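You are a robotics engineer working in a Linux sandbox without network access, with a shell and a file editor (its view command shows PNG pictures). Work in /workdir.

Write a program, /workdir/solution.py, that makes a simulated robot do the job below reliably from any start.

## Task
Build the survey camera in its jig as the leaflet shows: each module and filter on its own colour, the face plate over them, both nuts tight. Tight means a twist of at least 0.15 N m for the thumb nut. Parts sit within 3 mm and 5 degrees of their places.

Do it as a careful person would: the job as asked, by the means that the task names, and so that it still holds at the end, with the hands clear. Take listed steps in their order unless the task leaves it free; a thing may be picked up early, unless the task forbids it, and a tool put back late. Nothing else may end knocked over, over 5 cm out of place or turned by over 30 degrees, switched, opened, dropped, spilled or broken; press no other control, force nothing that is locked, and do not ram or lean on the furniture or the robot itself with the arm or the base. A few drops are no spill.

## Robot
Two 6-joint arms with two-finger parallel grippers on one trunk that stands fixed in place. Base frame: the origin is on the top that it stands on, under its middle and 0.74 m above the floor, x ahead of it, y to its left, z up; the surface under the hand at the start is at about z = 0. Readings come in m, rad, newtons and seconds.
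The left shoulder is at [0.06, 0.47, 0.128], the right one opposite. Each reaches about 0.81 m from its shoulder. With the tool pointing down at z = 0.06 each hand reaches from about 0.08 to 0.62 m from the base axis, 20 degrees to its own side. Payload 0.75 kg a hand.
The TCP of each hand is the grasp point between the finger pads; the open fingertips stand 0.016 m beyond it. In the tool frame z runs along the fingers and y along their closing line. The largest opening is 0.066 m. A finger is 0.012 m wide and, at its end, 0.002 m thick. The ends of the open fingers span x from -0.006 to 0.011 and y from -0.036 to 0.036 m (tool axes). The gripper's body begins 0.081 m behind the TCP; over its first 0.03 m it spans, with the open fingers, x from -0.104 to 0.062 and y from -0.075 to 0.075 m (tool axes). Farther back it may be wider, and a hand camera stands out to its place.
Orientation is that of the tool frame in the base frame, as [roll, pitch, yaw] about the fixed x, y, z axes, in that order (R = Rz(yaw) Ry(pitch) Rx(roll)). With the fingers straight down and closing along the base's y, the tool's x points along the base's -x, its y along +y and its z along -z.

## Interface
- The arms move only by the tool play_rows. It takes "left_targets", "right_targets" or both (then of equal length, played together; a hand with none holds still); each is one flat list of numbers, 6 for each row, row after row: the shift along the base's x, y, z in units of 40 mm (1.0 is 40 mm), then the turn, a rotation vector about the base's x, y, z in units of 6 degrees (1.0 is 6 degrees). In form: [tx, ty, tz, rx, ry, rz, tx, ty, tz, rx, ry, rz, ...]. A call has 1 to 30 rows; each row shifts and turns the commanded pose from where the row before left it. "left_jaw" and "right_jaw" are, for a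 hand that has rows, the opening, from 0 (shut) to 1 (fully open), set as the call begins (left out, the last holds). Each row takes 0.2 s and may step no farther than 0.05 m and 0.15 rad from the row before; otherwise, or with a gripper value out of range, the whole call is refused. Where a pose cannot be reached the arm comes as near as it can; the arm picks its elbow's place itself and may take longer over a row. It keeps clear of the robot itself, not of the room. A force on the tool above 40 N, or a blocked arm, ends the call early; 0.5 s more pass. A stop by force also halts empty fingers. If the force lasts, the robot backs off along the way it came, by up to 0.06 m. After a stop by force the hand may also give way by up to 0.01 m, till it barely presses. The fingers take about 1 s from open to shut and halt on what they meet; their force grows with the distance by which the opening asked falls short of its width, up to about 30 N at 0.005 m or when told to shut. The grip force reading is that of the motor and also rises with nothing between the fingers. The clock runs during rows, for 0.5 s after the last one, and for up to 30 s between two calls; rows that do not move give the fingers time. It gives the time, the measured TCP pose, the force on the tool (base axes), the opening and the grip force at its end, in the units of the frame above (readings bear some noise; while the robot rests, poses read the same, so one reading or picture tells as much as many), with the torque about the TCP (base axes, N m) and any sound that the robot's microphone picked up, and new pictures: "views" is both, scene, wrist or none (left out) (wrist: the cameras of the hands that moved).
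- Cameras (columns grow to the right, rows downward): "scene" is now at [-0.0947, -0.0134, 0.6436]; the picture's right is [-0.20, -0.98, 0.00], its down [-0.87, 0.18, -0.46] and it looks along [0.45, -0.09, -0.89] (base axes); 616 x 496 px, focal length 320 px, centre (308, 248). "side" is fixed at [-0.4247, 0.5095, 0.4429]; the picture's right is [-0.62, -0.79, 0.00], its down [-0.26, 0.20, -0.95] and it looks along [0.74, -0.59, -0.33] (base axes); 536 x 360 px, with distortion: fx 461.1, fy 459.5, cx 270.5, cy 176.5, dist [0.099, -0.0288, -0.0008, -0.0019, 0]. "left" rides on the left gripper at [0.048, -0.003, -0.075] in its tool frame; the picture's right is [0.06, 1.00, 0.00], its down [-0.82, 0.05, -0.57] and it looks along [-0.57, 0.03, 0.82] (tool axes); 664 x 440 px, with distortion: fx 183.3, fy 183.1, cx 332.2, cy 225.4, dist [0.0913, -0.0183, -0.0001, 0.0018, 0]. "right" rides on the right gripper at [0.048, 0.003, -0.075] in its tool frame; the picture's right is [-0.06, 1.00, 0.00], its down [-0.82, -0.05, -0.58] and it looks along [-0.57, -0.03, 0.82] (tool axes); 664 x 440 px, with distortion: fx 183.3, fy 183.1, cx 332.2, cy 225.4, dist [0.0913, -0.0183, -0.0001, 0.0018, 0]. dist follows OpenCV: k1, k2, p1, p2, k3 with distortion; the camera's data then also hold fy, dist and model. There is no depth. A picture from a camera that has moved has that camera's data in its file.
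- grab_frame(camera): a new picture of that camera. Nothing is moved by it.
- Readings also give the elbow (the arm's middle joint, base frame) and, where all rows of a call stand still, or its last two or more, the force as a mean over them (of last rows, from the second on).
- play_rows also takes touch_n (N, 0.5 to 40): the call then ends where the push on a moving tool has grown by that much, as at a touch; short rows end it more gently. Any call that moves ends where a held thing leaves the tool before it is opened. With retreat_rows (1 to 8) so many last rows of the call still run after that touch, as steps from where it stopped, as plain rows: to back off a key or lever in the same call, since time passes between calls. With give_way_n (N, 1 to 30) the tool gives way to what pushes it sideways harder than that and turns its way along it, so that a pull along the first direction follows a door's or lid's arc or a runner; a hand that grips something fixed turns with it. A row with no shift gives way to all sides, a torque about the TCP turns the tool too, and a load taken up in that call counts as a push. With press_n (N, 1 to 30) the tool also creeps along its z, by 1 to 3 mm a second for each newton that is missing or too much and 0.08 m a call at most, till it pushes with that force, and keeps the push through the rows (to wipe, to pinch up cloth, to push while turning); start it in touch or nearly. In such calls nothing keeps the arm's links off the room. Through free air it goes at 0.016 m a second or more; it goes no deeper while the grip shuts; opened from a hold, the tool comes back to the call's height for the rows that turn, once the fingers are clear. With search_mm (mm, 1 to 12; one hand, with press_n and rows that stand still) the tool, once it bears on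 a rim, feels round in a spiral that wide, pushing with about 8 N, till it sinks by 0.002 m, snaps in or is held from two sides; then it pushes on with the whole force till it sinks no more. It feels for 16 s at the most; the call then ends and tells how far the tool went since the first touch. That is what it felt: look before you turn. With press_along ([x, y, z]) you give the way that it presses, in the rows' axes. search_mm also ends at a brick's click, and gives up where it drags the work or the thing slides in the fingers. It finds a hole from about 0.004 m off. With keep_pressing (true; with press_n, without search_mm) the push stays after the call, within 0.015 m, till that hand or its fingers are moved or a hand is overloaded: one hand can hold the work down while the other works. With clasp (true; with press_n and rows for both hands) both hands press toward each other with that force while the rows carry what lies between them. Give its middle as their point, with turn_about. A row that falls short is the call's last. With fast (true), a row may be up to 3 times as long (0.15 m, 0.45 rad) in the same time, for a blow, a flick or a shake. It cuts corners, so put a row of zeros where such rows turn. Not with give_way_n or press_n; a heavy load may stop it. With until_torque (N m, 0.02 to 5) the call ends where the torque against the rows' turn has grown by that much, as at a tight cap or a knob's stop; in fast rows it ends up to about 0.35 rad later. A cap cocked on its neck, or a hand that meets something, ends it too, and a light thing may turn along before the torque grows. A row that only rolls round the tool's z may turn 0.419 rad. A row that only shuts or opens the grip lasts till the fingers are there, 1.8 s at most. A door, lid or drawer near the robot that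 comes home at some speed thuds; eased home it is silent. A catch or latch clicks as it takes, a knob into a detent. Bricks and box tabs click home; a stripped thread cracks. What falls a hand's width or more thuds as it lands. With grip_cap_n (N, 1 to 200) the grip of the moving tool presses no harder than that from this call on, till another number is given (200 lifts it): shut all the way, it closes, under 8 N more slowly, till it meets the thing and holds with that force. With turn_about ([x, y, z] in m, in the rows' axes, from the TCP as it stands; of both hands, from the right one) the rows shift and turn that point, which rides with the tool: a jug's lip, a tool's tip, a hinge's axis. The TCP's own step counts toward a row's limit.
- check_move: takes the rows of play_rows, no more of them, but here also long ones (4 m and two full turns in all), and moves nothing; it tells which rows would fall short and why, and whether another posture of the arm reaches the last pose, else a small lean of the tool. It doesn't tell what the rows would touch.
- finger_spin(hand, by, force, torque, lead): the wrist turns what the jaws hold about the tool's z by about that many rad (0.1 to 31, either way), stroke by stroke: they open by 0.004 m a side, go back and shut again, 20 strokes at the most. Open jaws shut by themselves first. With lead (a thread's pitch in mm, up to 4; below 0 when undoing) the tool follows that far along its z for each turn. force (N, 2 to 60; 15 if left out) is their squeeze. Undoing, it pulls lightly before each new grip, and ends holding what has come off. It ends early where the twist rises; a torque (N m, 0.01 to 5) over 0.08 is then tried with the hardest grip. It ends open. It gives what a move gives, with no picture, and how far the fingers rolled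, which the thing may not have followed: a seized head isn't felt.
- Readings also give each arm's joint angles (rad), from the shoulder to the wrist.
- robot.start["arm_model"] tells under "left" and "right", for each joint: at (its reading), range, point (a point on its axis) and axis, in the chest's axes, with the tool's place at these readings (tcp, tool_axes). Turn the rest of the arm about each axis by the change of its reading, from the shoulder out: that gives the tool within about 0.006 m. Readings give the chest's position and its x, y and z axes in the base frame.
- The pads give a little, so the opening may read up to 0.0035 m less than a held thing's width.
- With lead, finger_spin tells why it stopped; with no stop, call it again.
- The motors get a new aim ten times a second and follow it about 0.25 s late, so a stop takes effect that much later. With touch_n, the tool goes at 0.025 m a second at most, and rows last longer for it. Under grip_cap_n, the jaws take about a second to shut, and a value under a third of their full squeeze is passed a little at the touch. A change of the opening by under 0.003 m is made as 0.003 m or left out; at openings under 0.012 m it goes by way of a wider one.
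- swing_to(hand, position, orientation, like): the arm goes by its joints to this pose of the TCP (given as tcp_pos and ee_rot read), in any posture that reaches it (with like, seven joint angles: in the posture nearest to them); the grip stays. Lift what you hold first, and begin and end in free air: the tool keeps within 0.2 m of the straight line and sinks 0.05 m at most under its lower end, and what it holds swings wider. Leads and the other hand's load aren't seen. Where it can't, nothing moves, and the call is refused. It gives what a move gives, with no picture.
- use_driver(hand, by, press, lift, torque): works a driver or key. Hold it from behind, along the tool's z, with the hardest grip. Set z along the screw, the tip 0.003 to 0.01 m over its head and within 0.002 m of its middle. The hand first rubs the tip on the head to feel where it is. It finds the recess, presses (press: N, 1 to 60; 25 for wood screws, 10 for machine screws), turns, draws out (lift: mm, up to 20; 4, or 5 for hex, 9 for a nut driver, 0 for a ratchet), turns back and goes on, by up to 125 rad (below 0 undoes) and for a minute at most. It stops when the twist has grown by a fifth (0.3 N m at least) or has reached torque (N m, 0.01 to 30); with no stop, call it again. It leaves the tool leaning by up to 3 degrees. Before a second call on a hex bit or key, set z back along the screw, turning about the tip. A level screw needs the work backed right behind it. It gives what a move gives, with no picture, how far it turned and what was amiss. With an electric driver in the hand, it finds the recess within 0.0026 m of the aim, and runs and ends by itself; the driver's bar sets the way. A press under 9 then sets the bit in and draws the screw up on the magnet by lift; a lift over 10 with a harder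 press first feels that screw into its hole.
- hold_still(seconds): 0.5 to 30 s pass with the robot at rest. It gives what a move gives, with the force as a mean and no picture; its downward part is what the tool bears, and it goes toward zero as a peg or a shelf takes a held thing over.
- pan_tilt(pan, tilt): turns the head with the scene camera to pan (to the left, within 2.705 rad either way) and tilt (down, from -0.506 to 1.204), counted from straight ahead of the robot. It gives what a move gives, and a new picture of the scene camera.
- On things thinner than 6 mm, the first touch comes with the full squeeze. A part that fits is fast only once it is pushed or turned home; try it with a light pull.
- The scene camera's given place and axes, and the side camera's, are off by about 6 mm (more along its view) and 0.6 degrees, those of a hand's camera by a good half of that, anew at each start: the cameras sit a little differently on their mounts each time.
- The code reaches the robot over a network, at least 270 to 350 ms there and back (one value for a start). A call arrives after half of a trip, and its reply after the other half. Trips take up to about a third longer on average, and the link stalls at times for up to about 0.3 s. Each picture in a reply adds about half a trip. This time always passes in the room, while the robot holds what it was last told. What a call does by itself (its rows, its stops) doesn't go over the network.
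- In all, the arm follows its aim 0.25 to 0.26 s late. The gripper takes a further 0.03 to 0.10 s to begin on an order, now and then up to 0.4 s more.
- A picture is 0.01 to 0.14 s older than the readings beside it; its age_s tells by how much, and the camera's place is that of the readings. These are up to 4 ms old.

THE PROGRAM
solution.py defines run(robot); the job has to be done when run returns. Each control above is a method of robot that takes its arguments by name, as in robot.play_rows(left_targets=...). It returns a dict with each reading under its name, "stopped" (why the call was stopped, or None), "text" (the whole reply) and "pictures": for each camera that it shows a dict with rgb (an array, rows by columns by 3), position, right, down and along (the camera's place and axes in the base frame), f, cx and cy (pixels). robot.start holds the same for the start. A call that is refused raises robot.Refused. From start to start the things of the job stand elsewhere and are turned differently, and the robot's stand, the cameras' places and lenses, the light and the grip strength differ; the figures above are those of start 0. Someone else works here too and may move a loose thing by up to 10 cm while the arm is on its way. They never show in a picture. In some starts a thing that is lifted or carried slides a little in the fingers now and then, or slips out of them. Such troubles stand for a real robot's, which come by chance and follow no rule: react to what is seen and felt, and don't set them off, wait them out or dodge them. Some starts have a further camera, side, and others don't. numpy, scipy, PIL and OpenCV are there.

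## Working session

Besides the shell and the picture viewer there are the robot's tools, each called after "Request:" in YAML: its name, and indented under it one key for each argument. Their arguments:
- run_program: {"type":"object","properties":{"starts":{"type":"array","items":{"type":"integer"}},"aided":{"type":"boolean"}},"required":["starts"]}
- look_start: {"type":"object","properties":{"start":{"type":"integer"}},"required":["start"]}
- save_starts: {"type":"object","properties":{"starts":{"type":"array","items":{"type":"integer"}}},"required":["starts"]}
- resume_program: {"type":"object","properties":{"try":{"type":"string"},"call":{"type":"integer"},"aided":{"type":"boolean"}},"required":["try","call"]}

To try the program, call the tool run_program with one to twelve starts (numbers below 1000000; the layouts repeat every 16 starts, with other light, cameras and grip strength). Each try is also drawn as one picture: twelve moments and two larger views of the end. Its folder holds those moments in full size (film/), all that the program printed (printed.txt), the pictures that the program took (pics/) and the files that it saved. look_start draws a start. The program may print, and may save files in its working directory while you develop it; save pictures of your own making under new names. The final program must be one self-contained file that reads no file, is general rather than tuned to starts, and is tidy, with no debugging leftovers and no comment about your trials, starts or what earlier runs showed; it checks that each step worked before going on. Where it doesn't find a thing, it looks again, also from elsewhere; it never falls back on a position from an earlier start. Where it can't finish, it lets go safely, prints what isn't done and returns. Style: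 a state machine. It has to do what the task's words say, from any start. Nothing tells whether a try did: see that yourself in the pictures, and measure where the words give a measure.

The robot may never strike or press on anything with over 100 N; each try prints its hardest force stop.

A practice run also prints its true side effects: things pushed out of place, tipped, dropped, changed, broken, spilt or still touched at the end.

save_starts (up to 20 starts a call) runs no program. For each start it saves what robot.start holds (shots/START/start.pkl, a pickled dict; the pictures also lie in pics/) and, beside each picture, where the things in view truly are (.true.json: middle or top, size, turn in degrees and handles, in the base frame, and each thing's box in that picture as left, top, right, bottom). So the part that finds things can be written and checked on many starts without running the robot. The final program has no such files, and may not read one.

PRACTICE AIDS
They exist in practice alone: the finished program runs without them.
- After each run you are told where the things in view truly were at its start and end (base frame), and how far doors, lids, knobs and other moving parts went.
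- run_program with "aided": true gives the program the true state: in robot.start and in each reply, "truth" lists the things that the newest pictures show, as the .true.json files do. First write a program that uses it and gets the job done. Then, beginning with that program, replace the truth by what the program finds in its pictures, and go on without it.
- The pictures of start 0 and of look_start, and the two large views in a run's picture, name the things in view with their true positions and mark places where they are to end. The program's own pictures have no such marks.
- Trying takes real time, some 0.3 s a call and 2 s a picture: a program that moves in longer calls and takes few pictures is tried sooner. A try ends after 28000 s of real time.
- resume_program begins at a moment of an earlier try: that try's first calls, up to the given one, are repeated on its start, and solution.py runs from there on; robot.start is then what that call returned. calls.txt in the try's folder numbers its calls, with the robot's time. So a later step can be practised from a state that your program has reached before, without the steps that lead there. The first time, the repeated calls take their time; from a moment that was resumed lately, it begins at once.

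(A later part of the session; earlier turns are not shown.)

View /workdir/view/m0.png

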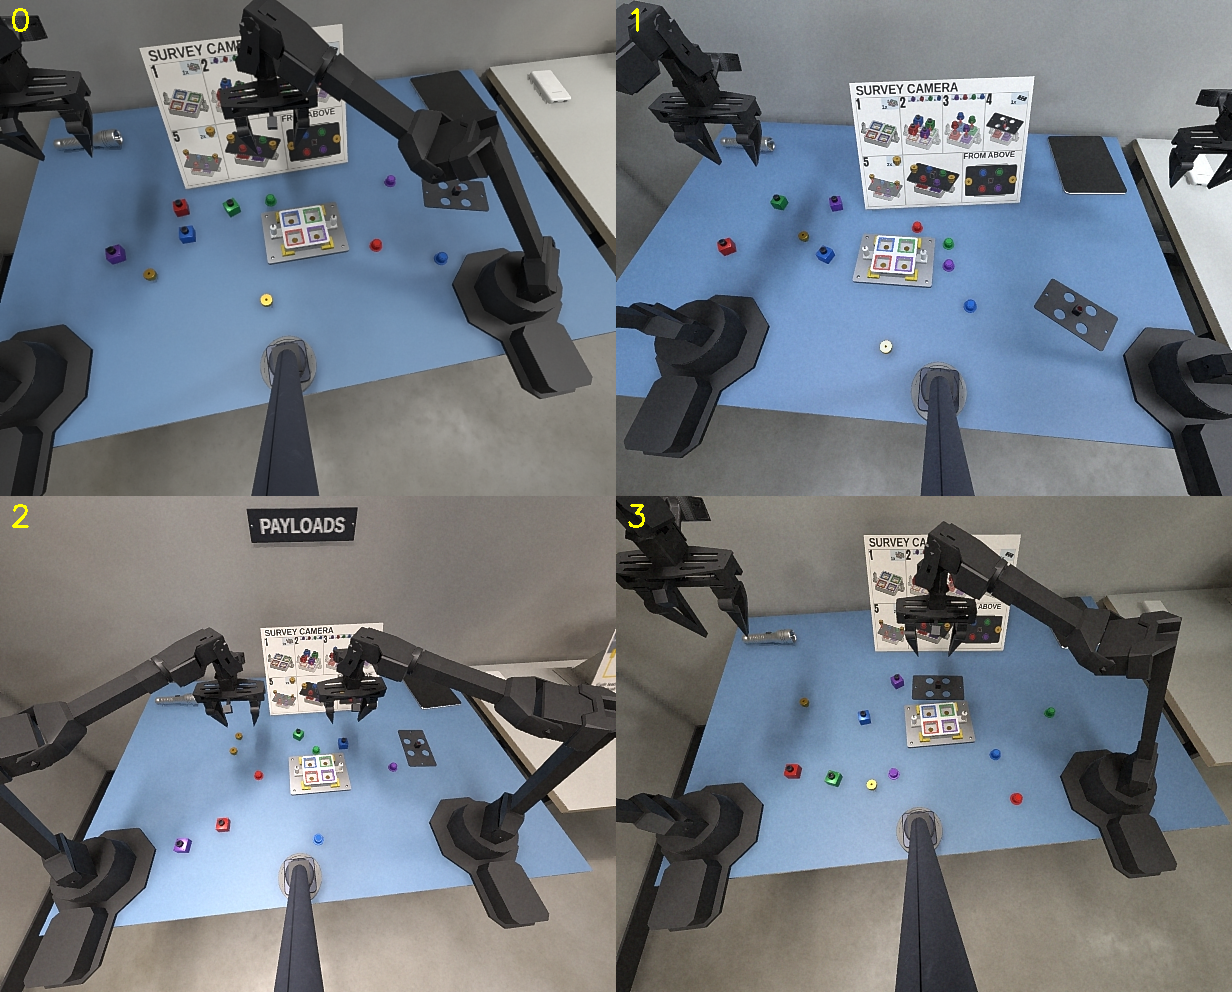

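View /workdir/view/m1.png

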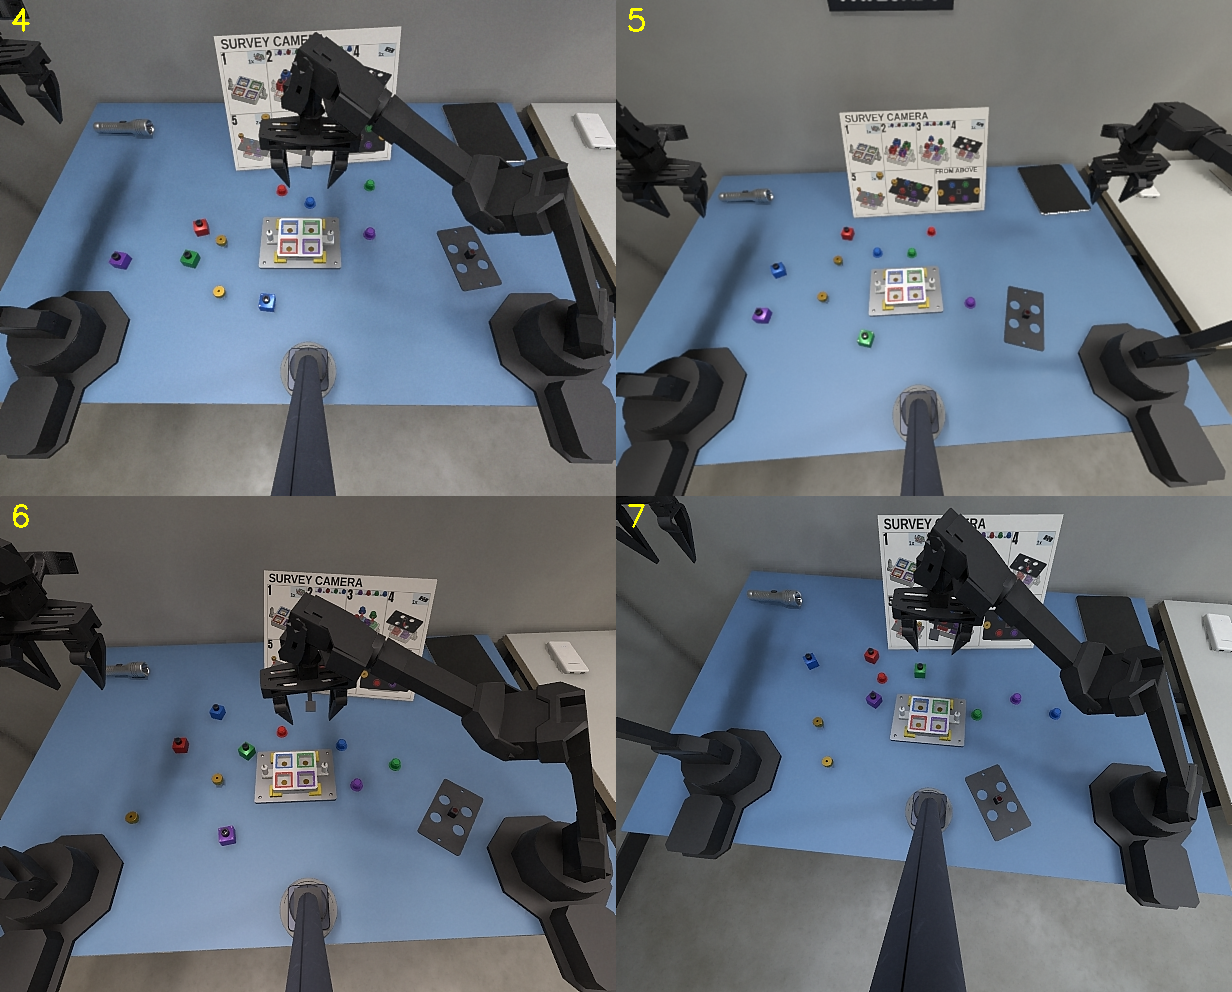

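View /workdir/view/m2.png

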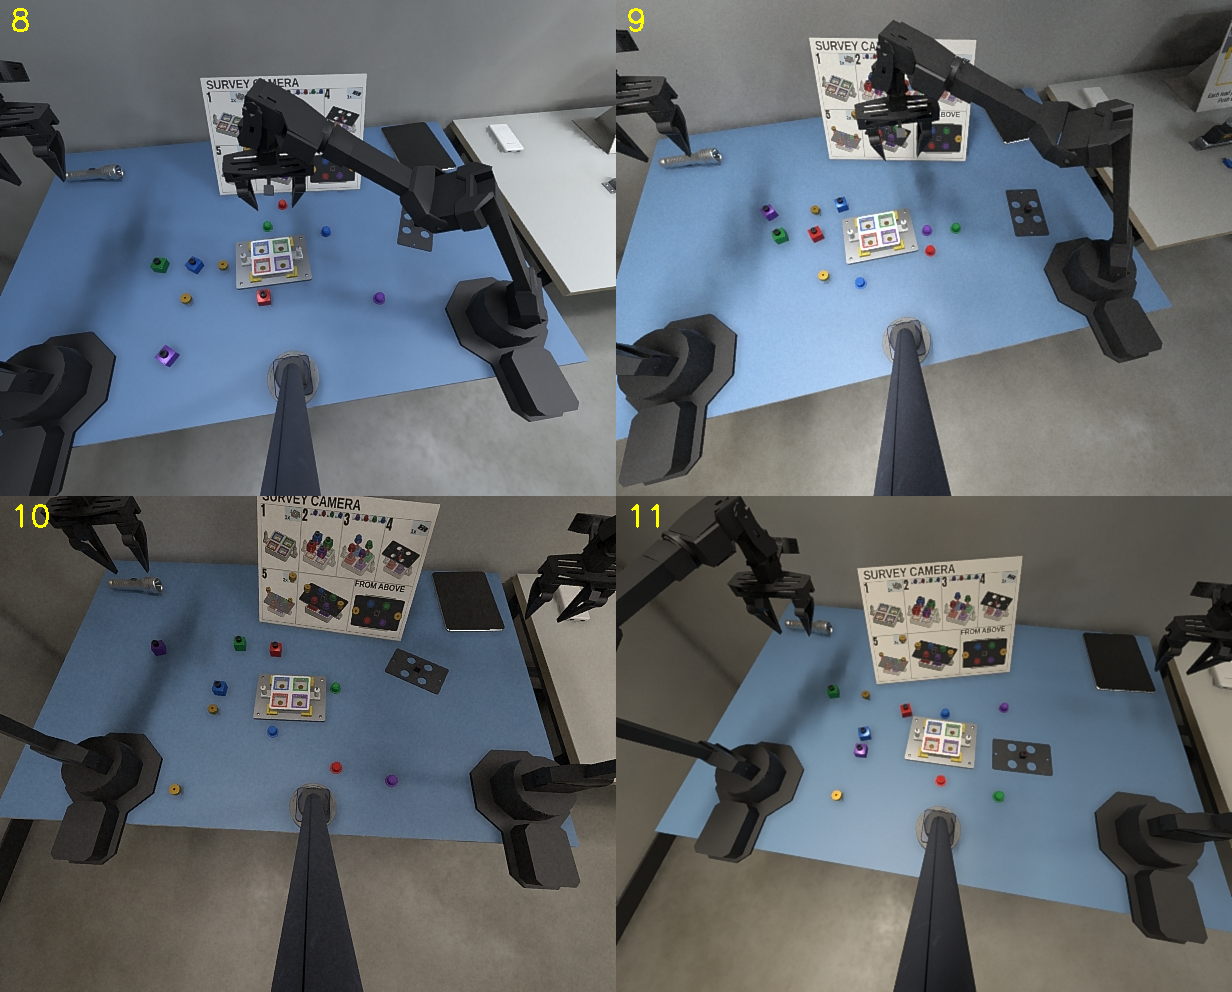

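View /workdir/view/m3.png

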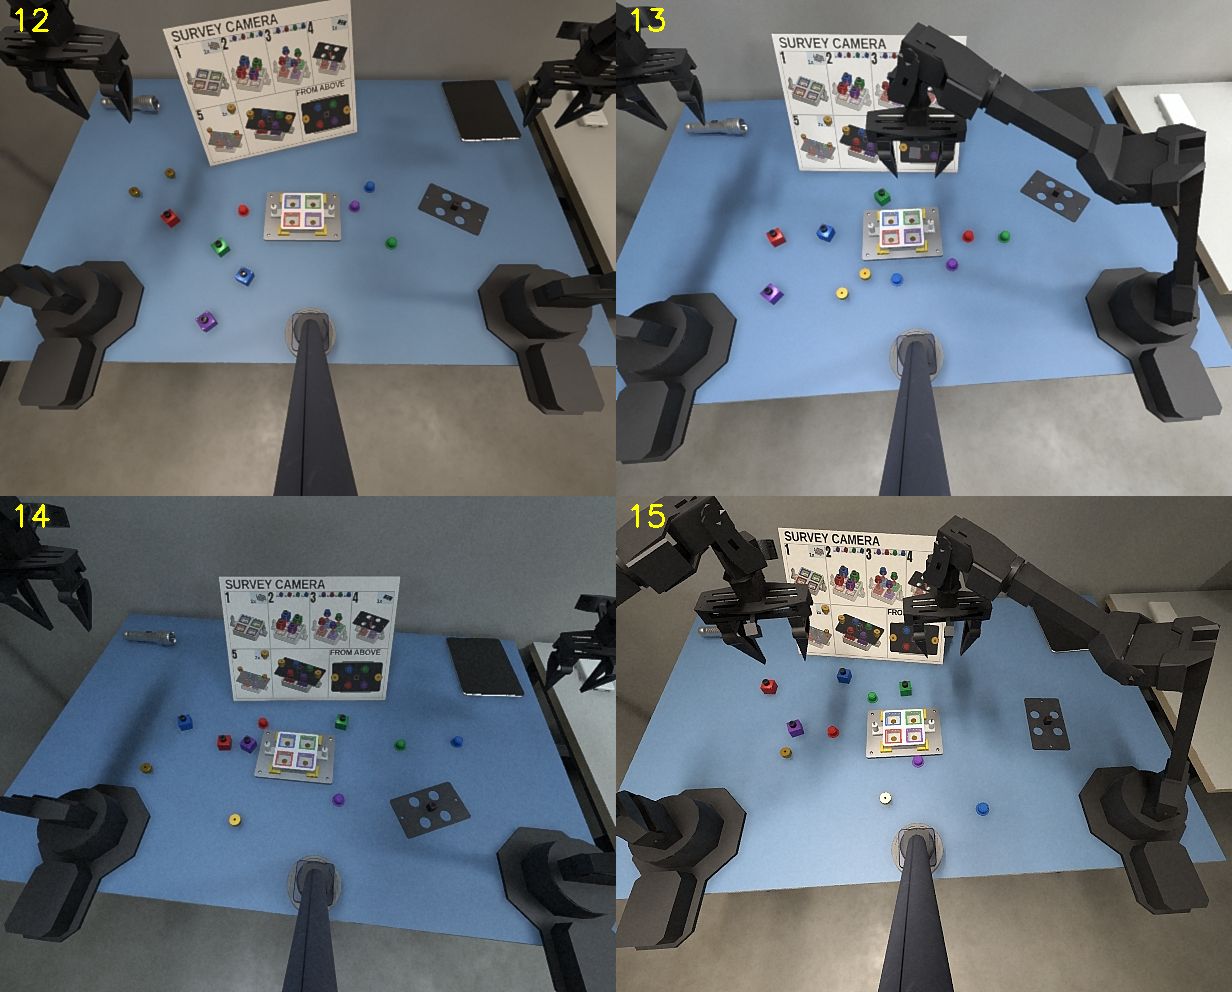

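Request:
look_start:
  start: 1

```text
time: 0.0
left_tcp_pos: [0.3196, 0.3857, 0.2774]
left_ee_rot: [3.136, -0.007, -3.141]
left_wrist_force: [-0.5, 0.1, 0.5]
left_torque: [-0.04, 0.05, 0.02]
left_grip_width: 0.066
left_grip_force: 0.0
left_joint angles: [0.316, -0.269, 0.0, 1.691, -0.002, 1.728, 0.314]
left_elbow: [0.0389, 0.4769, 0.4329]
right_tcp_pos: [0.3959, -0.4699, 0.2042]
right_ee_rot: [3.14, -0.01, -3.138]
right_wrist_force: [0.1, -0.3, 1.3]
right_torque: [-0.01, 0.04, 0.06]
right_grip_width: 0.066
right_grip_force: 0.0
right_joint angles: [0.0, -0.066, 0.0, 1.73, 0.002, 1.491, -0.005]
right_elbow: [0.099, -0.47, 0.4311]
chest position: [0.0, 0.0001, 0.1281]
chest axes: [[1.0, 0.0, 0.0], [0.0, 1.0, 0.0], [0.0, 0.0, 1.0]]
head pan, tilt: [0.08, 1.002]
pictures: runs/002_start1/pics/000_scene.png, runs/002_start1/pics/000_right.png, runs/002_start1/pics/000_left.png, runs/002_start1/pics/000_side.png
```

```bash
cd /workdir; python3 -c "
import pickle, json, numpy as np, cv2
d=pickle.load(open(f'shots/1/start.pkl','rb'))
im=d['pictures']['scene']['rgb'][:,:,::-1]
cv2.imwrite('view/a.png',cv2.resize(im[70:300,220:430],None,fx=5,fy=5,interpolation=cv2.INTER_CUBIC))
for s in range(16):
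    d=pickle.load(open(f'shots/{s}/start.pkl','rb'))
    print(s,{c:(p['f'],p['cx'],p['cy'],p.get('dist'),p['rgb'].shape) for c,p in d['pictures'].items() if c in('scene','left','right')})
"; ls runs/*
```

```text
0 {'scene': (319.8, 308.0, 248.0, None, (496, 616, 3)), 'right': (183.3, 332.2, 225.4, array([ 0.0913, -0.0183, -0.0001,  0.0018,  0.    ]), (440, 664, 3)), 'left': (183.3, 332.2, 225.4, array([ 0.0913, -0.0183, -0.0001,  0.0018,  0.    ]), (440, 664, 3))}
1 {'scene': (304.6, 308.0, 248.0, None, (496, 616, 3)), 'right': (183.3, 332.2, 225.4, array([ 0.0913, -0.0183, -0.0001,  0.0018,  0.    ]), (440, 664, 3)), 'left': (183.3, 332.2, 225.4, array([ 0.0913, -0.0183, -0.0001,  0.0018,  0.    ]), (440, 664, 3))}
2 {'scene': (231.4, 308.0, 248.0, None, (496, 616, 3)), 'right': (183.3, 332.2, 225.4, array([ 0.0913, -0.0183, -0.0001,  0.0018,  0.    ]), (440, 664, 3)), 'left': (183.3, 332.2, 225.4, array([ 0.0913, -0.0183, -0.0001,  0.0018,  0.    ]), (440, 664, 3))}
3 {'scene': (264.8, 308.0, 248.0, None, (496, 616, 3)), 'right': (183.3, 332.2, 225.4, array([ 0.0913, -0.0183, -0.0001,  0.0018,  0.    ]), (440, 664, 3)), 'left': (183.3, 332.2, 225.4, array([ 0.0913, -0.0183, -0.0001,  0.0018,  0.    ]), (440, 664, 3))}
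4 {'scene': (317.4, 308.0, 248.0, None, (496, 616, 3)), 'right': (183.3, 332.2, 225.4, array([ 0.0913, -0.0183, -0.0001,  0.0018,  0.    ]), (440, 664, 3)), 'left': (183.3, 332.2, 225.4, array([ 0.0913, -0.0183, -0.0001,  0.0018,  0.    ]), (440, 664, 3))}
5 {'scene': (283.3, 308.0, 248.0, None, (496, 616, 3)), 'right': (183.3, 332.2, 225.4, array([ 0.0913, -0.0183, -0.0001,  0.0018,  0.    ]), (440, 664, 3)), 'left': (183.3, 332.2, 225.4, array([ 0.0913, -0.0183, -0.0001,  0.0018,  0.    ]), (440, 664, 3))}
6 {'scene': (315.9, 308.0, 248.0, None, (496, 616, 3)), 'right': (183.3, 332.2, 225.4, array([ 0.0913, -0.0183, -0.0001,  0.0018,  0.    ]), (440, 664, 3)), 'left': (183.3, 332.2, 225.4, array([ 0.0913, -0.0183, -0.0001,  0.0018,  0.    ]), (440, 664, 3))}
7 {'scene': (279.7, 308.0, 248.0, None, (496, 616, 3)), 'right': (183.3, 332.2, 225.4, array([ 0.0913, -0.0183, -0.0001,  0.0018,  0.    ]), (440, 664, 3)), 'left': (183.3, 332.2, 225.4, array([ 0.0913, -0.0183, -0.0001,  0.0018,  0.    ]), (440, 664, 3))}
8 {'scene': (288.7, 308.0, 248.0, None, (496, 616, 3)), 'right': (183.3, 332.2, 225.4, array([ 0.0913, -0.0183, -0.0001,  0.0018,  0.    ]), (440, 664, 3)), 'left': (183.3, 332.2, 225.4, array([ 0.0913, -0.0183, -0.0001,  0.0018,  0.    ]), (440, 664, 3))}
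9 {'scene': (278.9, 308.0, 248.0, None, (496, 616, 3)), 'right': (183.3, 332.2, 225.4, array([ 0.0913, -0.0183, -0.0001,  0.0018,  0.    ]), (440, 664, 3)), 'left': (183.3, 332.2, 225.4, array([ 0.0913, -0.0183, -0.0001,  0.0018,  0.    ]), (440, 664, 3))}
10 {'scene': (276.6, 308.0, 248.0, None, (496, 616, 3)), 'right': (183.3, 332.2, 225.4, array([ 0.0913, -0.0183, -0.0001,  0.0018,  0.    ]), (440, 664, 3)), 'left': (183.3, 332.2, 225.4, array([ 0.0913, -0.0183, -0.0001,  0.0018,  0.    ]), (440, 664, 3))}
11 {'scene': (265.9, 308.0, 248.0, None, (496, 616, 3)), 'right': (183.3, 332.2, 225.4, array([ 0.0913, -0.0183, -0.0001,  0.0018,  0.    ]), (440, 664, 3)), 'left': (183.3, 332.2, 225.4, array([ 0.0913, -0.0183, -0.0001,  0.0018,  0.    ]), (440, 664, 3))}
12 {'scene': (300.6, 308.0, 248.0, None, (496, 616, 3)), 'right': (183.3, 332.2, 225.4, array([ 0.0913, -0.0183, -0.0001,  0.0018,  0.    ]), (440, 664, 3)), 'left': (183.3, 332.2, 225.4, array([ 0.0913, -0.0183, -0.0001,  0.0018,  0.    ]), (440, 664, 3))}
13 {'scene': (310.5, 308.0, 248.0, None, (496, 616, 3)), 'right': (183.3, 332.2, 225.4, array([ 0.0913, -0.0183, -0.0001,  0.0018,  0.    ]), (440, 664, 3)), 'left': (183.3, 332.2, 225.4, array([ 0.0913, -0.0183, -0.0001,  0.0018,  0.    ]), (440, 664, 3))}
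14 {'scene': (302.7, 308.0, 248.0, None, (496, 616, 3)), 'right': (183.3, 332.2, 225.4, array([ 0.0913, -0.0183, -0.0001,  0.0018,  0.    ]), (440, 664, 3)), 'left': (183.3, 332.2, 225.4, array([ 0.0913, -0.0183, -0.0001,  0.0018,  0.    ]), (440, 664, 3))}
15 {'scene': (300.5, 308.0, 248.0, None, (496, 616, 3)), 'right': (183.3, 332.2, 225.4, array([ 0.0913, -0.0183, -0.0001,  0.0018,  0.    ]), (440, 664, 3)), 'left': (183.3, 332.2, 225.4, array([ 0.0913, -0.0183, -0.0001,  0.0018,  0.    ]), (440, 664, 3))}
pics
```

View /workdir/view/a.png

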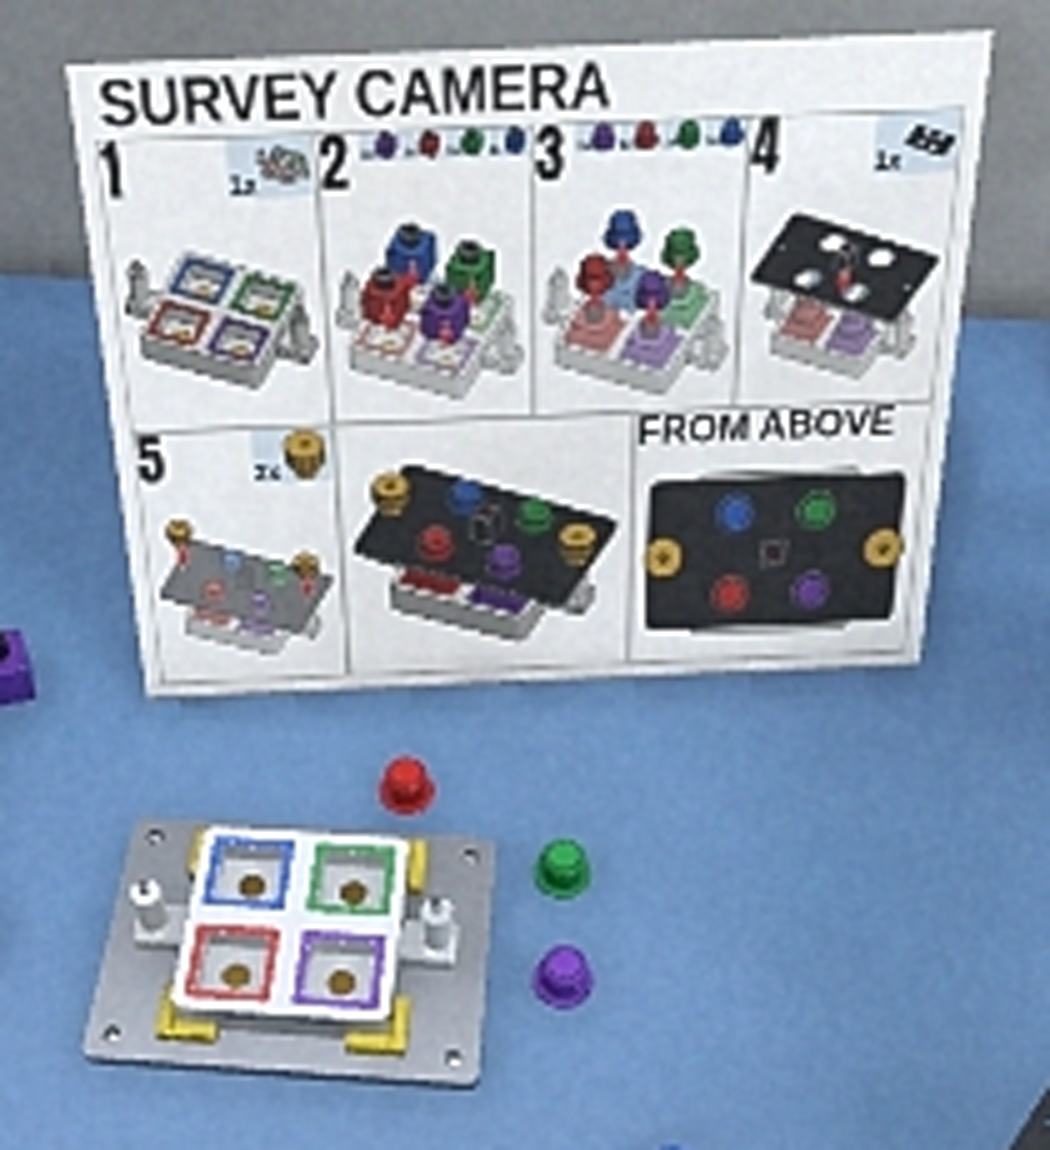

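View /workdir/runs/002_start1/pics/000_side.png

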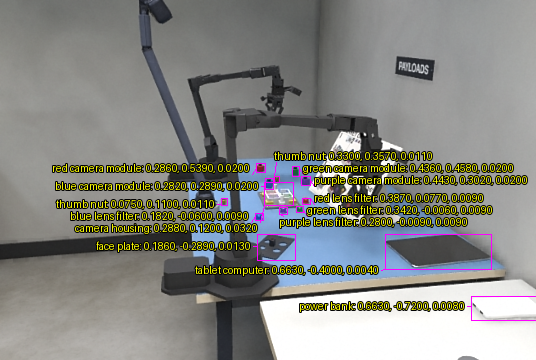

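```bash
mkdir -p /workdir/dev; cd /workdir; cat > dev/base.py <<'EOF'
import numpy as np, pickle, time
from scipy.spatial.transform import Rotation as Rot
np.set_printoptions(precision=4, suppress=True, linewidth=200)
DOWN = np.diag([-1., 1., -1.])
def Rz(a): return Rot.from_euler('z', a).as_matrix()
def rv(R): return Rot.from_matrix(R).as_rotvec()
def ex(v): return Rot.from_rotvec(v).as_matrix()
LOG = []
def pose(r, h): return np.array(r[h+'_tcp_pos']), Rot.from_euler('xyz', r[h+'_ee_rot']).as_matrix()
class Arm:
    def __init__(s, robot, h):
        s.robot, s.h = robot, h
        s.p, s.R = pose(robot.start, h); s.r = robot.start
    def go(s, p, R=None, step=0.03, rstep=0.12, still=0, tag='', **kw):
        R = s.R if R is None else R
        d = np.array(p)-s.p; w = rv(R@s.R.T)
        n = max(1, int(np.ceil(max(np.linalg.norm(d)/step, np.linalg.norm(w)/rstep))))
        row = list(d/n/0.04)+list(w/n/np.radians(6))
        rows = [row]*n+[[0]*6]*still
        if 'jaw' in kw: kw[s.h+'_jaw'] = kw.pop('jaw')
        while rows:
            part, rows = rows[:30], rows[30:]
            k = dict(kw)
            if rows: k.pop('views', None)
            r = s.robot.play_rows(**{s.h+'_targets': [float(x) for q in part for x in q]}, **k)
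        s.p, s.R, s.r = np.array(p, float), R, r
        mp, mR = pose(r, s.h)
        print(tag, s.h, 't', r['time'], 'cmd', s.p, 'err mm', (mp-s.p)*1000, 'rot', np.degrees(rv(mR@R.T)), 'F', r[s.h+'_wrist_force'], 'grip', r[s.h+'_grip_width'], r[s.h+'_grip_force'], r['stopped'])
        LOG.append((tag, s.h, s.p.copy(), R.copy(), r))
        return r
def save(): pickle.dump(LOG, open('log.pkl', 'wb'))
def truth(r, name):
    return [t for t in r['truth'] if t['name'] == name]
EOF
cat > dev/e1.py <<'EOF'
def run(robot):
    print(robot.start.keys()); print(robot.start['truth'])
    L, Rr = Arm(robot, 'left'), Arm(robot, 'right')
    T = lambda n: np.array(truth(robot.start, n)[0]['centre'])
    H = T('camera housing')
    r = L.go([H[0], H[1], 0.2], DOWN, views='both', tag='H.2'); print(r['text']); print(r.keys())
    L.go([H[0], H[1], 0.13], DOWN, views='wrist', tag='H.13')
    L.go([H[0], H[1], 0.09], DOWN, views='wrist', tag='H.09')
    L.go([H[0]+0.04, H[1], 0.085], DOWN, views='wrist', tag='H.085')
    L.go([H[0]-0.04, H[1], 0.085], DOWN, views='wrist', tag='H.085b')
    L.go([H[0]-0.09, H[1], 0.045], DOWN, views='wrist', tag='H.085c')
    L.go([H[0]-0.04, H[1], 0.09], DOWN)
    L.go([H[0], H[1]+0.068, 0.09], Rz(-np.pi/2)@DOWN, views='wrist', tag='stud')
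    L.go([H[0], H[1]+0.12, 0.06], Rz(-np.pi/2)@DOWN, views='wrist', tag='stud2')
    L.go([H[0], H[1]+0.12, 0.1], Rz(-np.pi/2)@DOWN)
    M = T('blue camera module')
    L.go([M[0], M[1], 0.10], Rz(np.radians(-22))@DOWN, views='wrist', tag='M.1')
    L.go([M[0], M[1], 0.04], Rz(np.radians(-22))@DOWN, views='wrist', tag='M.04')
    L.go([M[0], M[1], 0.10], Rz(np.radians(-22))@DOWN)
    N = T('thumb nut')
    L.go([N[0], N[1], 0.10], DOWN, views='wrist', tag='N.1')
    L.go([N[0], N[1], 0.035], DOWN, views='wrist', tag='N.035')
    L.go([N[0], N[1], 0.15], DOWN)
    F = T('blue lens filter')
    Rr.go([F[0], F[1], 0.2], Rz(1.2)@DOWN)
    Rr.go([F[0], F[1], 0.10], Rz(1.2)@DOWN, views='wrist', tag='F.1')
    Rr.go([F[0], F[1], 0.035], Rz(1.2)@DOWN, views='wrist', tag='F.035')
    Rr.go([F[0], F[1], 0.12], Rz(1.2)@DOWN)
    P = T('face plate')
    Rr.go([P[0], P[1], 0.12], Rz(np.radians(56))@DOWN, views='wrist', tag='P.12')
    Rr.go([P[0], P[1], 0.05], Rz(np.radians(56))@DOWN, views='wrist', tag='P.05')
    Rr.go([P[0], P[1], 0.05], Rz(np.radians(146))@DOWN, views='wrist', tag='P.05b')
    Rr.go([P[0], P[1], 0.15], Rz(np.radians(56))@DOWN)
    save()
EOF
cat dev/base.py dev/e1.py > solution.py
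```

```text
(no output)
```

Request:
run_program:
  starts: [1]
  aided: true

```text
start 1: the program ran to its end; ended at 50 s after 24 calls; force stops 0; side effects: none; picture: runs/003_start1/film.png
truly, at the start (base frame, m): blue camera module middle [0.282, 0.289, 0.02], turned -112.0 degrees; blue lens filter middle [0.182, -0.06, 0.009], turned -144.0 degrees; green camera module middle [0.436, 0.458, 0.02], turned 170.0 degrees; green lens filter middle [0.342, -0.006, 0.009], turned 97.0 degrees; red camera module middle [0.286, 0.539, 0.02], turned 32.0 degrees; red lens filter middle [0.387, 0.077, 0.009], turned 31.0 degrees; purple camera module middle [0.443, 0.302, 0.02], turned -71.0 degrees; purple lens filter middle [0.28, -0.009, 0.009], turned -164.0 degrees; face plate middle [0.186, -0.289, 0.013], turned -124.0 degrees; thumb nut middle [0.33, 0.357, 0.011], turned -5.0 degrees; thumb nut middle [0.075, 0.11, 0.011], turned 58.0 degrees; tablet computer middle [0.663, -0.4, 0.004], turned -86.0 degrees; camera housing middle [0.288, 0.12, 0.032], turned -90.0 degrees; power bank middle [0.663, -0.72, 0.008], turned -94.0 degrees
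truly, at the end (base frame, m): blue camera module middle [0.282, 0.289, 0.02], turned -112.0 degrees; blue lens filter middle [0.182, -0.06, 0.009], turned -144.0 degrees; green camera module middle [0.436, 0.458, 0.02], turned 170.0 degrees; green lens filter middle [0.342, -0.006, 0.009], turned 97.0 degrees; red camera module middle [0.286, 0.539, 0.02], turned 32.0 degrees; red lens filter middle [0.387, 0.077, 0.009], turned 31.0 degrees; purple camera module middle [0.443, 0.302, 0.02], turned -71.0 degrees; purple lens filter middle [0.28, -0.009, 0.009], turned -164.0 degrees; face plate middle [0.186, -0.289, 0.013], turned -124.0 degrees; thumb nut middle [0.33, 0.357, 0.011], turned -5.0 degrees; thumb nut middle [0.075, 0.11, 0.011], turned 58.0 degrees; camera housing middle [0.288, 0.12, 0.032], turned -90.0 degrees; leaflet middle [0.56, 0.027, 0.133], turned -82.0 degrees; torch middle [0.663, 0.64, 0.022], turned -94.0 degrees
 rot [ 1.6955 -0.0014 -0.0912] F [4.8, -11.7, -3.1] grip 0.066 0.0 None
 left t 12.0 cmd [0.248 0.12  0.09 ] err mm [ -5.5   4.8 -13.1] rot [ 1.9822  0.2849 -0.0962] F [-1.7, 0.9, -6.5] grip 0.066 0.0 None
stud left t 15.6 cmd [0.288 0.188 0.09 ] err mm [-2.9  0.  -7.8] rot [ 0.8034  1.4083 -0.0931] F [5.9, -8.6, -2.5] grip 0.066 0.0 None
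stud2 left t 17.2 cmd [0.288 0.24  0.06 ] err mm [-1.9  0.1 -4.8] rot [ 0.8035  1.5229 -0.0922] F [8.3, -8.5, -2.6] grip 0.066 0.1 None
 left t 18.6 cmd [0.288 0.24  0.1  ] err mm [-4.1  3.7 -9.2] rot [ 1.2048  1.9236 -0.0827] F [-0.2, 0.1, -7.2] grip 0.066 0.1 None
M.1 left t 21.4 cmd [0.282 0.289 0.1  ] err mm [-1.5 -0.4 -3.2] rot [ 0.6963  0.7058 -0.4396] F [9.0, -8.0, 0.1] grip 0.066 0.0 None
M.04 left t 23.1 cmd [0.282 0.289 0.04 ] err mm [-1.2 -0.1  7.4] rot [-0.385  -0.7096  0.0211] F [1.0, -1.2, 5.2] grip 0.066 0.1 None
 left t 24.7 cmd [0.282 0.289 0.1  ] err mm [-4.6  2.4 -7.8] rot [1.0557 0.9952 0.0721] F [0.0, 0.1, -6.5] grip 0.066 0.1 None
N.1 left t 26.3 cmd [0.33  0.357 0.1  ] err mm [-5.7  1.3 -1.6] rot [ 0.323   0.399  -0.7226] F [-6.5, 3.1, -4.1] grip 0.066 0.1 None
N.035 left t 27.9 cmd [0.33  0.357 0.035] err mm [-0.7 -0.1  5.7] rot [-0.2083 -0.5721 -0.4933] F [1.1, -0.4, 4.7] grip 0.066 0.0 None
 left t 29.8 cmd [0.33  0.357 0.15 ] err mm [ -3.8   1.3 -10.2] rot [ 0.7271  1.4869 -0.4444] F [1.4, -0.7, -6.7] grip 0.066 0.0 None
 right t 33.8 cmd [ 0.182 -0.06   0.2  ] err mm [-0.9 -3.8 -0.9] rot [-0.0755 -0.1915 -0.539 ] F [-4.2, -12.0, -5.4] grip 0.066 0.1 None
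F.1 right t 35.5 cmd [ 0.182 -0.06   0.1  ] err mm [-1.1 -1.5  5.2] rot [ 0.4891 -0.165   0.0341] F [-0.2, 2.6, 4.0] grip 0.066 0.0 None
F.035 right t 37.1 cmd [ 0.182 -0.06   0.035] err mm [-0.8  0.8  4.4] rot [ 0.4891 -0.165   0.0341] F [0.6, 1.4, 3.8] grip 0.066 0.1 None
 right t 38.7 cmd [ 0.182 -0.06   0.12 ] err mm [ -1.4  -3.7 -15.9] rot [-1.7302  0.4513  0.0371] F [-1.1, -0.8, -6.4] grip 0.066 0.1 None
P.12 right t 41.1 cmd [ 0.186 -0.289  0.12 ] err mm [0.3 2.6 0.5] rot [0.146  0.012  0.2985] F [4.5, 7.2, 1.2] grip 0.066 0.0 None
P.05 right t 42.7 cmd [ 0.186 -0.289  0.05 ] err mm [-0.2  0.1  6.2] rot [ 0.8117 -0.4357  0.1845] F [-0.2, 1.6, 5.4] grip 0.066 0.1 None
P.05b right t 46.4 cmd [ 0.186 -0.289  0.05 ] err mm [-1.8 -2.8  2.8] rot [ 0.1383  0.8758 -0.3748] F [-4.7, -5.2, 0.2] grip 0.066 0.1 None
 right t 50.2 cmd [ 0.186 -0.289  0.15 ] err mm [-2.3 -2.8 -3.8] rot [-0.6467  0.6816  0.2968] F [0.1, -0.2, -7.3] grip 0.066 0.1 None
```

```bash
cd /workdir; ls runs/003_start1 runs/003_start1/pics | head -80; cut -c1-400 runs/003_start1/printed.txt | head -36
```

```text
runs/003_start1:
calls.txt
film
film.png
log.pkl
pics
printed.txt
solution.py

runs/003_start1/pics:
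000_left.json
000_left.png
000_right.json
000_right.png
000_scene.json
000_scene.png
000_side.json
000_side.png
001_left.json
001_left.png
001_scene.json
001_scene.png
002_left.json
002_left.png
003_left.json
003_left.png
004_left.json
004_left.png
005_left.json
005_left.png
007_left.json
007_left.png
009_left.json
009_left.png
011_left.json
011_left.png
013_left.json
013_left.png
015_left.json
015_left.png
017_left.json
017_left.png
018_left.json
018_left.png
023_right.json
023_right.png
024_right.json
024_right.png
026_right.json
026_right.png
028_right.json
028_right.png
029_right.json
029_right.png
dict_keys(['stopped', 'text', 'time', 'left_tcp_pos', 'left_ee_rot', 'left_wrist_force', 'left_torque', 'left_grip_width', 'left_grip_force', 'left_joint angles', 'left_elbow', 'right_tcp_pos', 'right_ee_rot', 'right_wrist_force', 'right_torque', 'right_grip_width', 'right_grip_force', 'right_joint angles', 'right_elbow', 'chest position', 'chest axes', 'head pan, tilt', 'truth', 'pictures', 'arm_
[{'name': 'blue camera module', 'centre': [0.282, 0.289, 0.02], 'size': [0.03, 0.03, 0.039], 'yaw': -112.0, 'tilt': 0, 'foot_top_z': [0.0, 0.039]}, {'name': 'blue lens filter', 'centre': [0.182, -0.06, 0.009], 'size': [0.029, 0.029, 0.018], 'yaw': -144.0, 'tilt': 0, 'foot_top_z': [0.0, 0.019]}, {'name': 'green camera module', 'centre': [0.436, 0.458, 0.02], 'size': [0.03, 0.03, 0.039], 'yaw': 170.
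H.2 left t 2.7 cmd [0.288 0.12  0.2  ] err mm [-3.9  2.8 -2.3] rot [ 0.8935  0.1139 -0.0921] F [-5.2, 9.8, -4.4] grip 0.066 0.0 None
time: 2.7
left_tcp_pos: [0.2841, 0.1228, 0.1977]
left_ee_rot: [3.126, -0.002, 3.14]
left_wrist_force: [-5.2, 9.8, -4.4]
left_torque: [0.17, 0.2, -0.05]
left_grip_width: 0.066
left_grip_force: 0.0
left_joint angles: [1.0, 0.194, 0.0, 1.422, -0.005, 1.541, 0.998]
left_elbow: [0.123, 0.372, 0.4111]
right_tcp_pos: [0.3959, -0.4699, 0.2042]
right_ee_rot: [3.14, -0.01, -3.138]
right_wrist_force: [-0.4, 1.6, 0.7]
right_torque: [-0.09, 0.18, 0.02]
right_grip_width: 0.066
right_grip_force: 0.1
right_joint angles: [0.0, -0.066, 0.0, 1.73, 0.002, 1.491, -0.005]
right_elbow: [0.099, -0.47, 0.4311]
left joints allow a turn about the tool's z of: [4.014, -1.92]
chest position: [0.0, 0.0001, 0.1281]
chest axes: [[1.0, 0.0, 0.0], [0.0, 1.0, 0.0], [0.0, 0.0, 1.0]]
head pan, tilt: [0.08, 1.002]
dict_keys(['stopped', 'text', 'time', 'left_tcp_pos', 'left_ee_rot', 'left_wrist_force', 'left_torque', 'left_grip_width', 'left_grip_force', 'left_joint angles', 'left_elbow', 'right_tcp_pos', 'right_ee_rot', 'right_wrist_force', 'right_torque', 'right_grip_width', 'right_grip_force', 'right_joint angles', 'right_elbow', "left joints allow a turn about the tool's z of", 'chest position', 'chest a
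H.13 left t 4.5 cmd [0.288 0.12  0.13 ] err mm [-1.9 -0.4  3.1] rot [-0.2071 -0.6872 -0.2071] F [0.4, -1.5, 5.3] grip 0.066 0.0 None
H.09 left t 5.8 cmd [0.288 0.12  0.09 ] err mm [-1.8 -0.4  4.2] rot [-0.2071 -0.6872 -0.2071] F [0.8, -1.5, 4.4] grip 0.066 0.2 None
H.085 left t 7.2 cmd [0.328 0.12  0.085] err mm [-6.2  2.7 -1.6] rot [ 0.2632 -0.401   0.0243] F [-8.2, 10.0, -1.3] grip 0.066 0.2 None
H.085b left t 8.9 cmd [0.248 0.12  0.085] err mm [  0.2   1.1 -11. ] rot [ 1.6958  0.2851 -0.0955] F [6.4, -10.8, -0.5] grip 0.066 0.0 None
H.085c left t 10.4 cmd [0.198 0.12  0.045] err mm [-0.7  4.6 -8.5] rot [ 1.6955 -0.0014 -0.0912] F [4.8, -11.7, -3.1] grip 0.066 0.0 None
 left t 12.0 cmd [0.248 0.12  0.09 ] err mm [ -5.5   4.8 -13.1] rot [ 1.9822  0.2849 -0.0962] F [-1.7, 0.9, -6.5] grip 0.066 0.0 None
stud left t 15.6 cmd [0.288 0.188 0.09 ] err mm [-2.9  0.  -7.8] rot [ 0.8034  1.4083 -0.0931] F [5.9, -8.6, -2.5] grip 0.066 0.0 None
stud2 left t 17.2 cmd [0.288 0.24  0.06 ] err mm [-1.9  0.1 -4.8] rot [ 0.8035  1.5229 -0.0922] F [8.3, -8.5, -2.6] grip 0.066 0.1 None
 left t 18.6 cmd [0.288 0.24  0.1  ] err mm [-4.1  3.7 -9.2] rot [ 1.2048  1.9236 -0.0827] F [-0.2, 0.1, -7.2] grip 0.066 0.1 None
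M.1 left t 21.4 cmd [0.282 0.289 0.1  ] err mm [-1.5 -0.4 -3.2] rot [ 0.6963  0.7058 -0.4396] F [9.0, -8.0, 0.1] grip 0.066 0.0 None
M.04 left t 23.1 cmd [0.282 0.289 0.04 ] err mm [-1.2 -0.1  7.4] rot [-0.385  -0.7096  0.0211] F [1.0, -1.2, 5.2] grip 0.066 0.1 None
```

```bash
cd /workdir; cat > dev/mont.py <<'EOF'
import sys, cv2, numpy as np
def mont(files, out, cols=2, crop=None, scale=1, label=True):
    ims=[]
    for f in files:
        im=cv2.imread(f) if isinstance(f,str) else f
        if crop: im=im[crop[1]:crop[3],crop[0]:crop[2]]
        if scale!=1: im=cv2.resize(im,None,fx=scale,fy=scale,interpolation=cv2.INTER_CUBIC if scale>1 else cv2.INTER_AREA)
        im=im.copy()
        if label and isinstance(f,str): cv2.putText(im,f.split('/')[-1][:-4],(4,16),0,0.55,(0,255,255),1)
        ims.append(im)
    h=max(i.shape[0] for i in ims); w=max(i.shape[1] for i in ims)
    ims=[cv2.copyMakeBorder(i,0,h-i.shape[0],0,w-i.shape[1],0) for i in ims]
    while len(ims)%cols: ims.append(np.zeros_like(ims[0]))
    cv2.imwrite(out,np.vstack([np.hstack(ims[i:i+cols]) for i in range(0,len(ims),cols)]))
if __name__=='__main__':
    import argparse
    a=argparse.ArgumentParser(); a.add_argument('dir'); a.add_argument('names',nargs='+'); a.add_argument('-c',type=int,default=2); a.add_argument('-s',type=float,default=1); a.add_argument('-r',default=None); a.add_argument('-o',default='view/a.png')
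    a=a.parse_args()
    import glob
    fs=[f for n in a.names for f in sorted(glob.glob(f'{a.dir}/{n}*.png'))]
    mont(fs,a.o,a.c,[int(x) for x in a.r.split(',')] if a.r else None,a.s)
EOF
python3 dev/mont.py runs/003_start1/pics 003 004 005 007 009 011 -c 2 -o view/a.png; python3 dev/mont.py runs/003_start1/pics 015 018 024 026 028 029 -c 2 -o view/b.png
```

```text
(no output)
```

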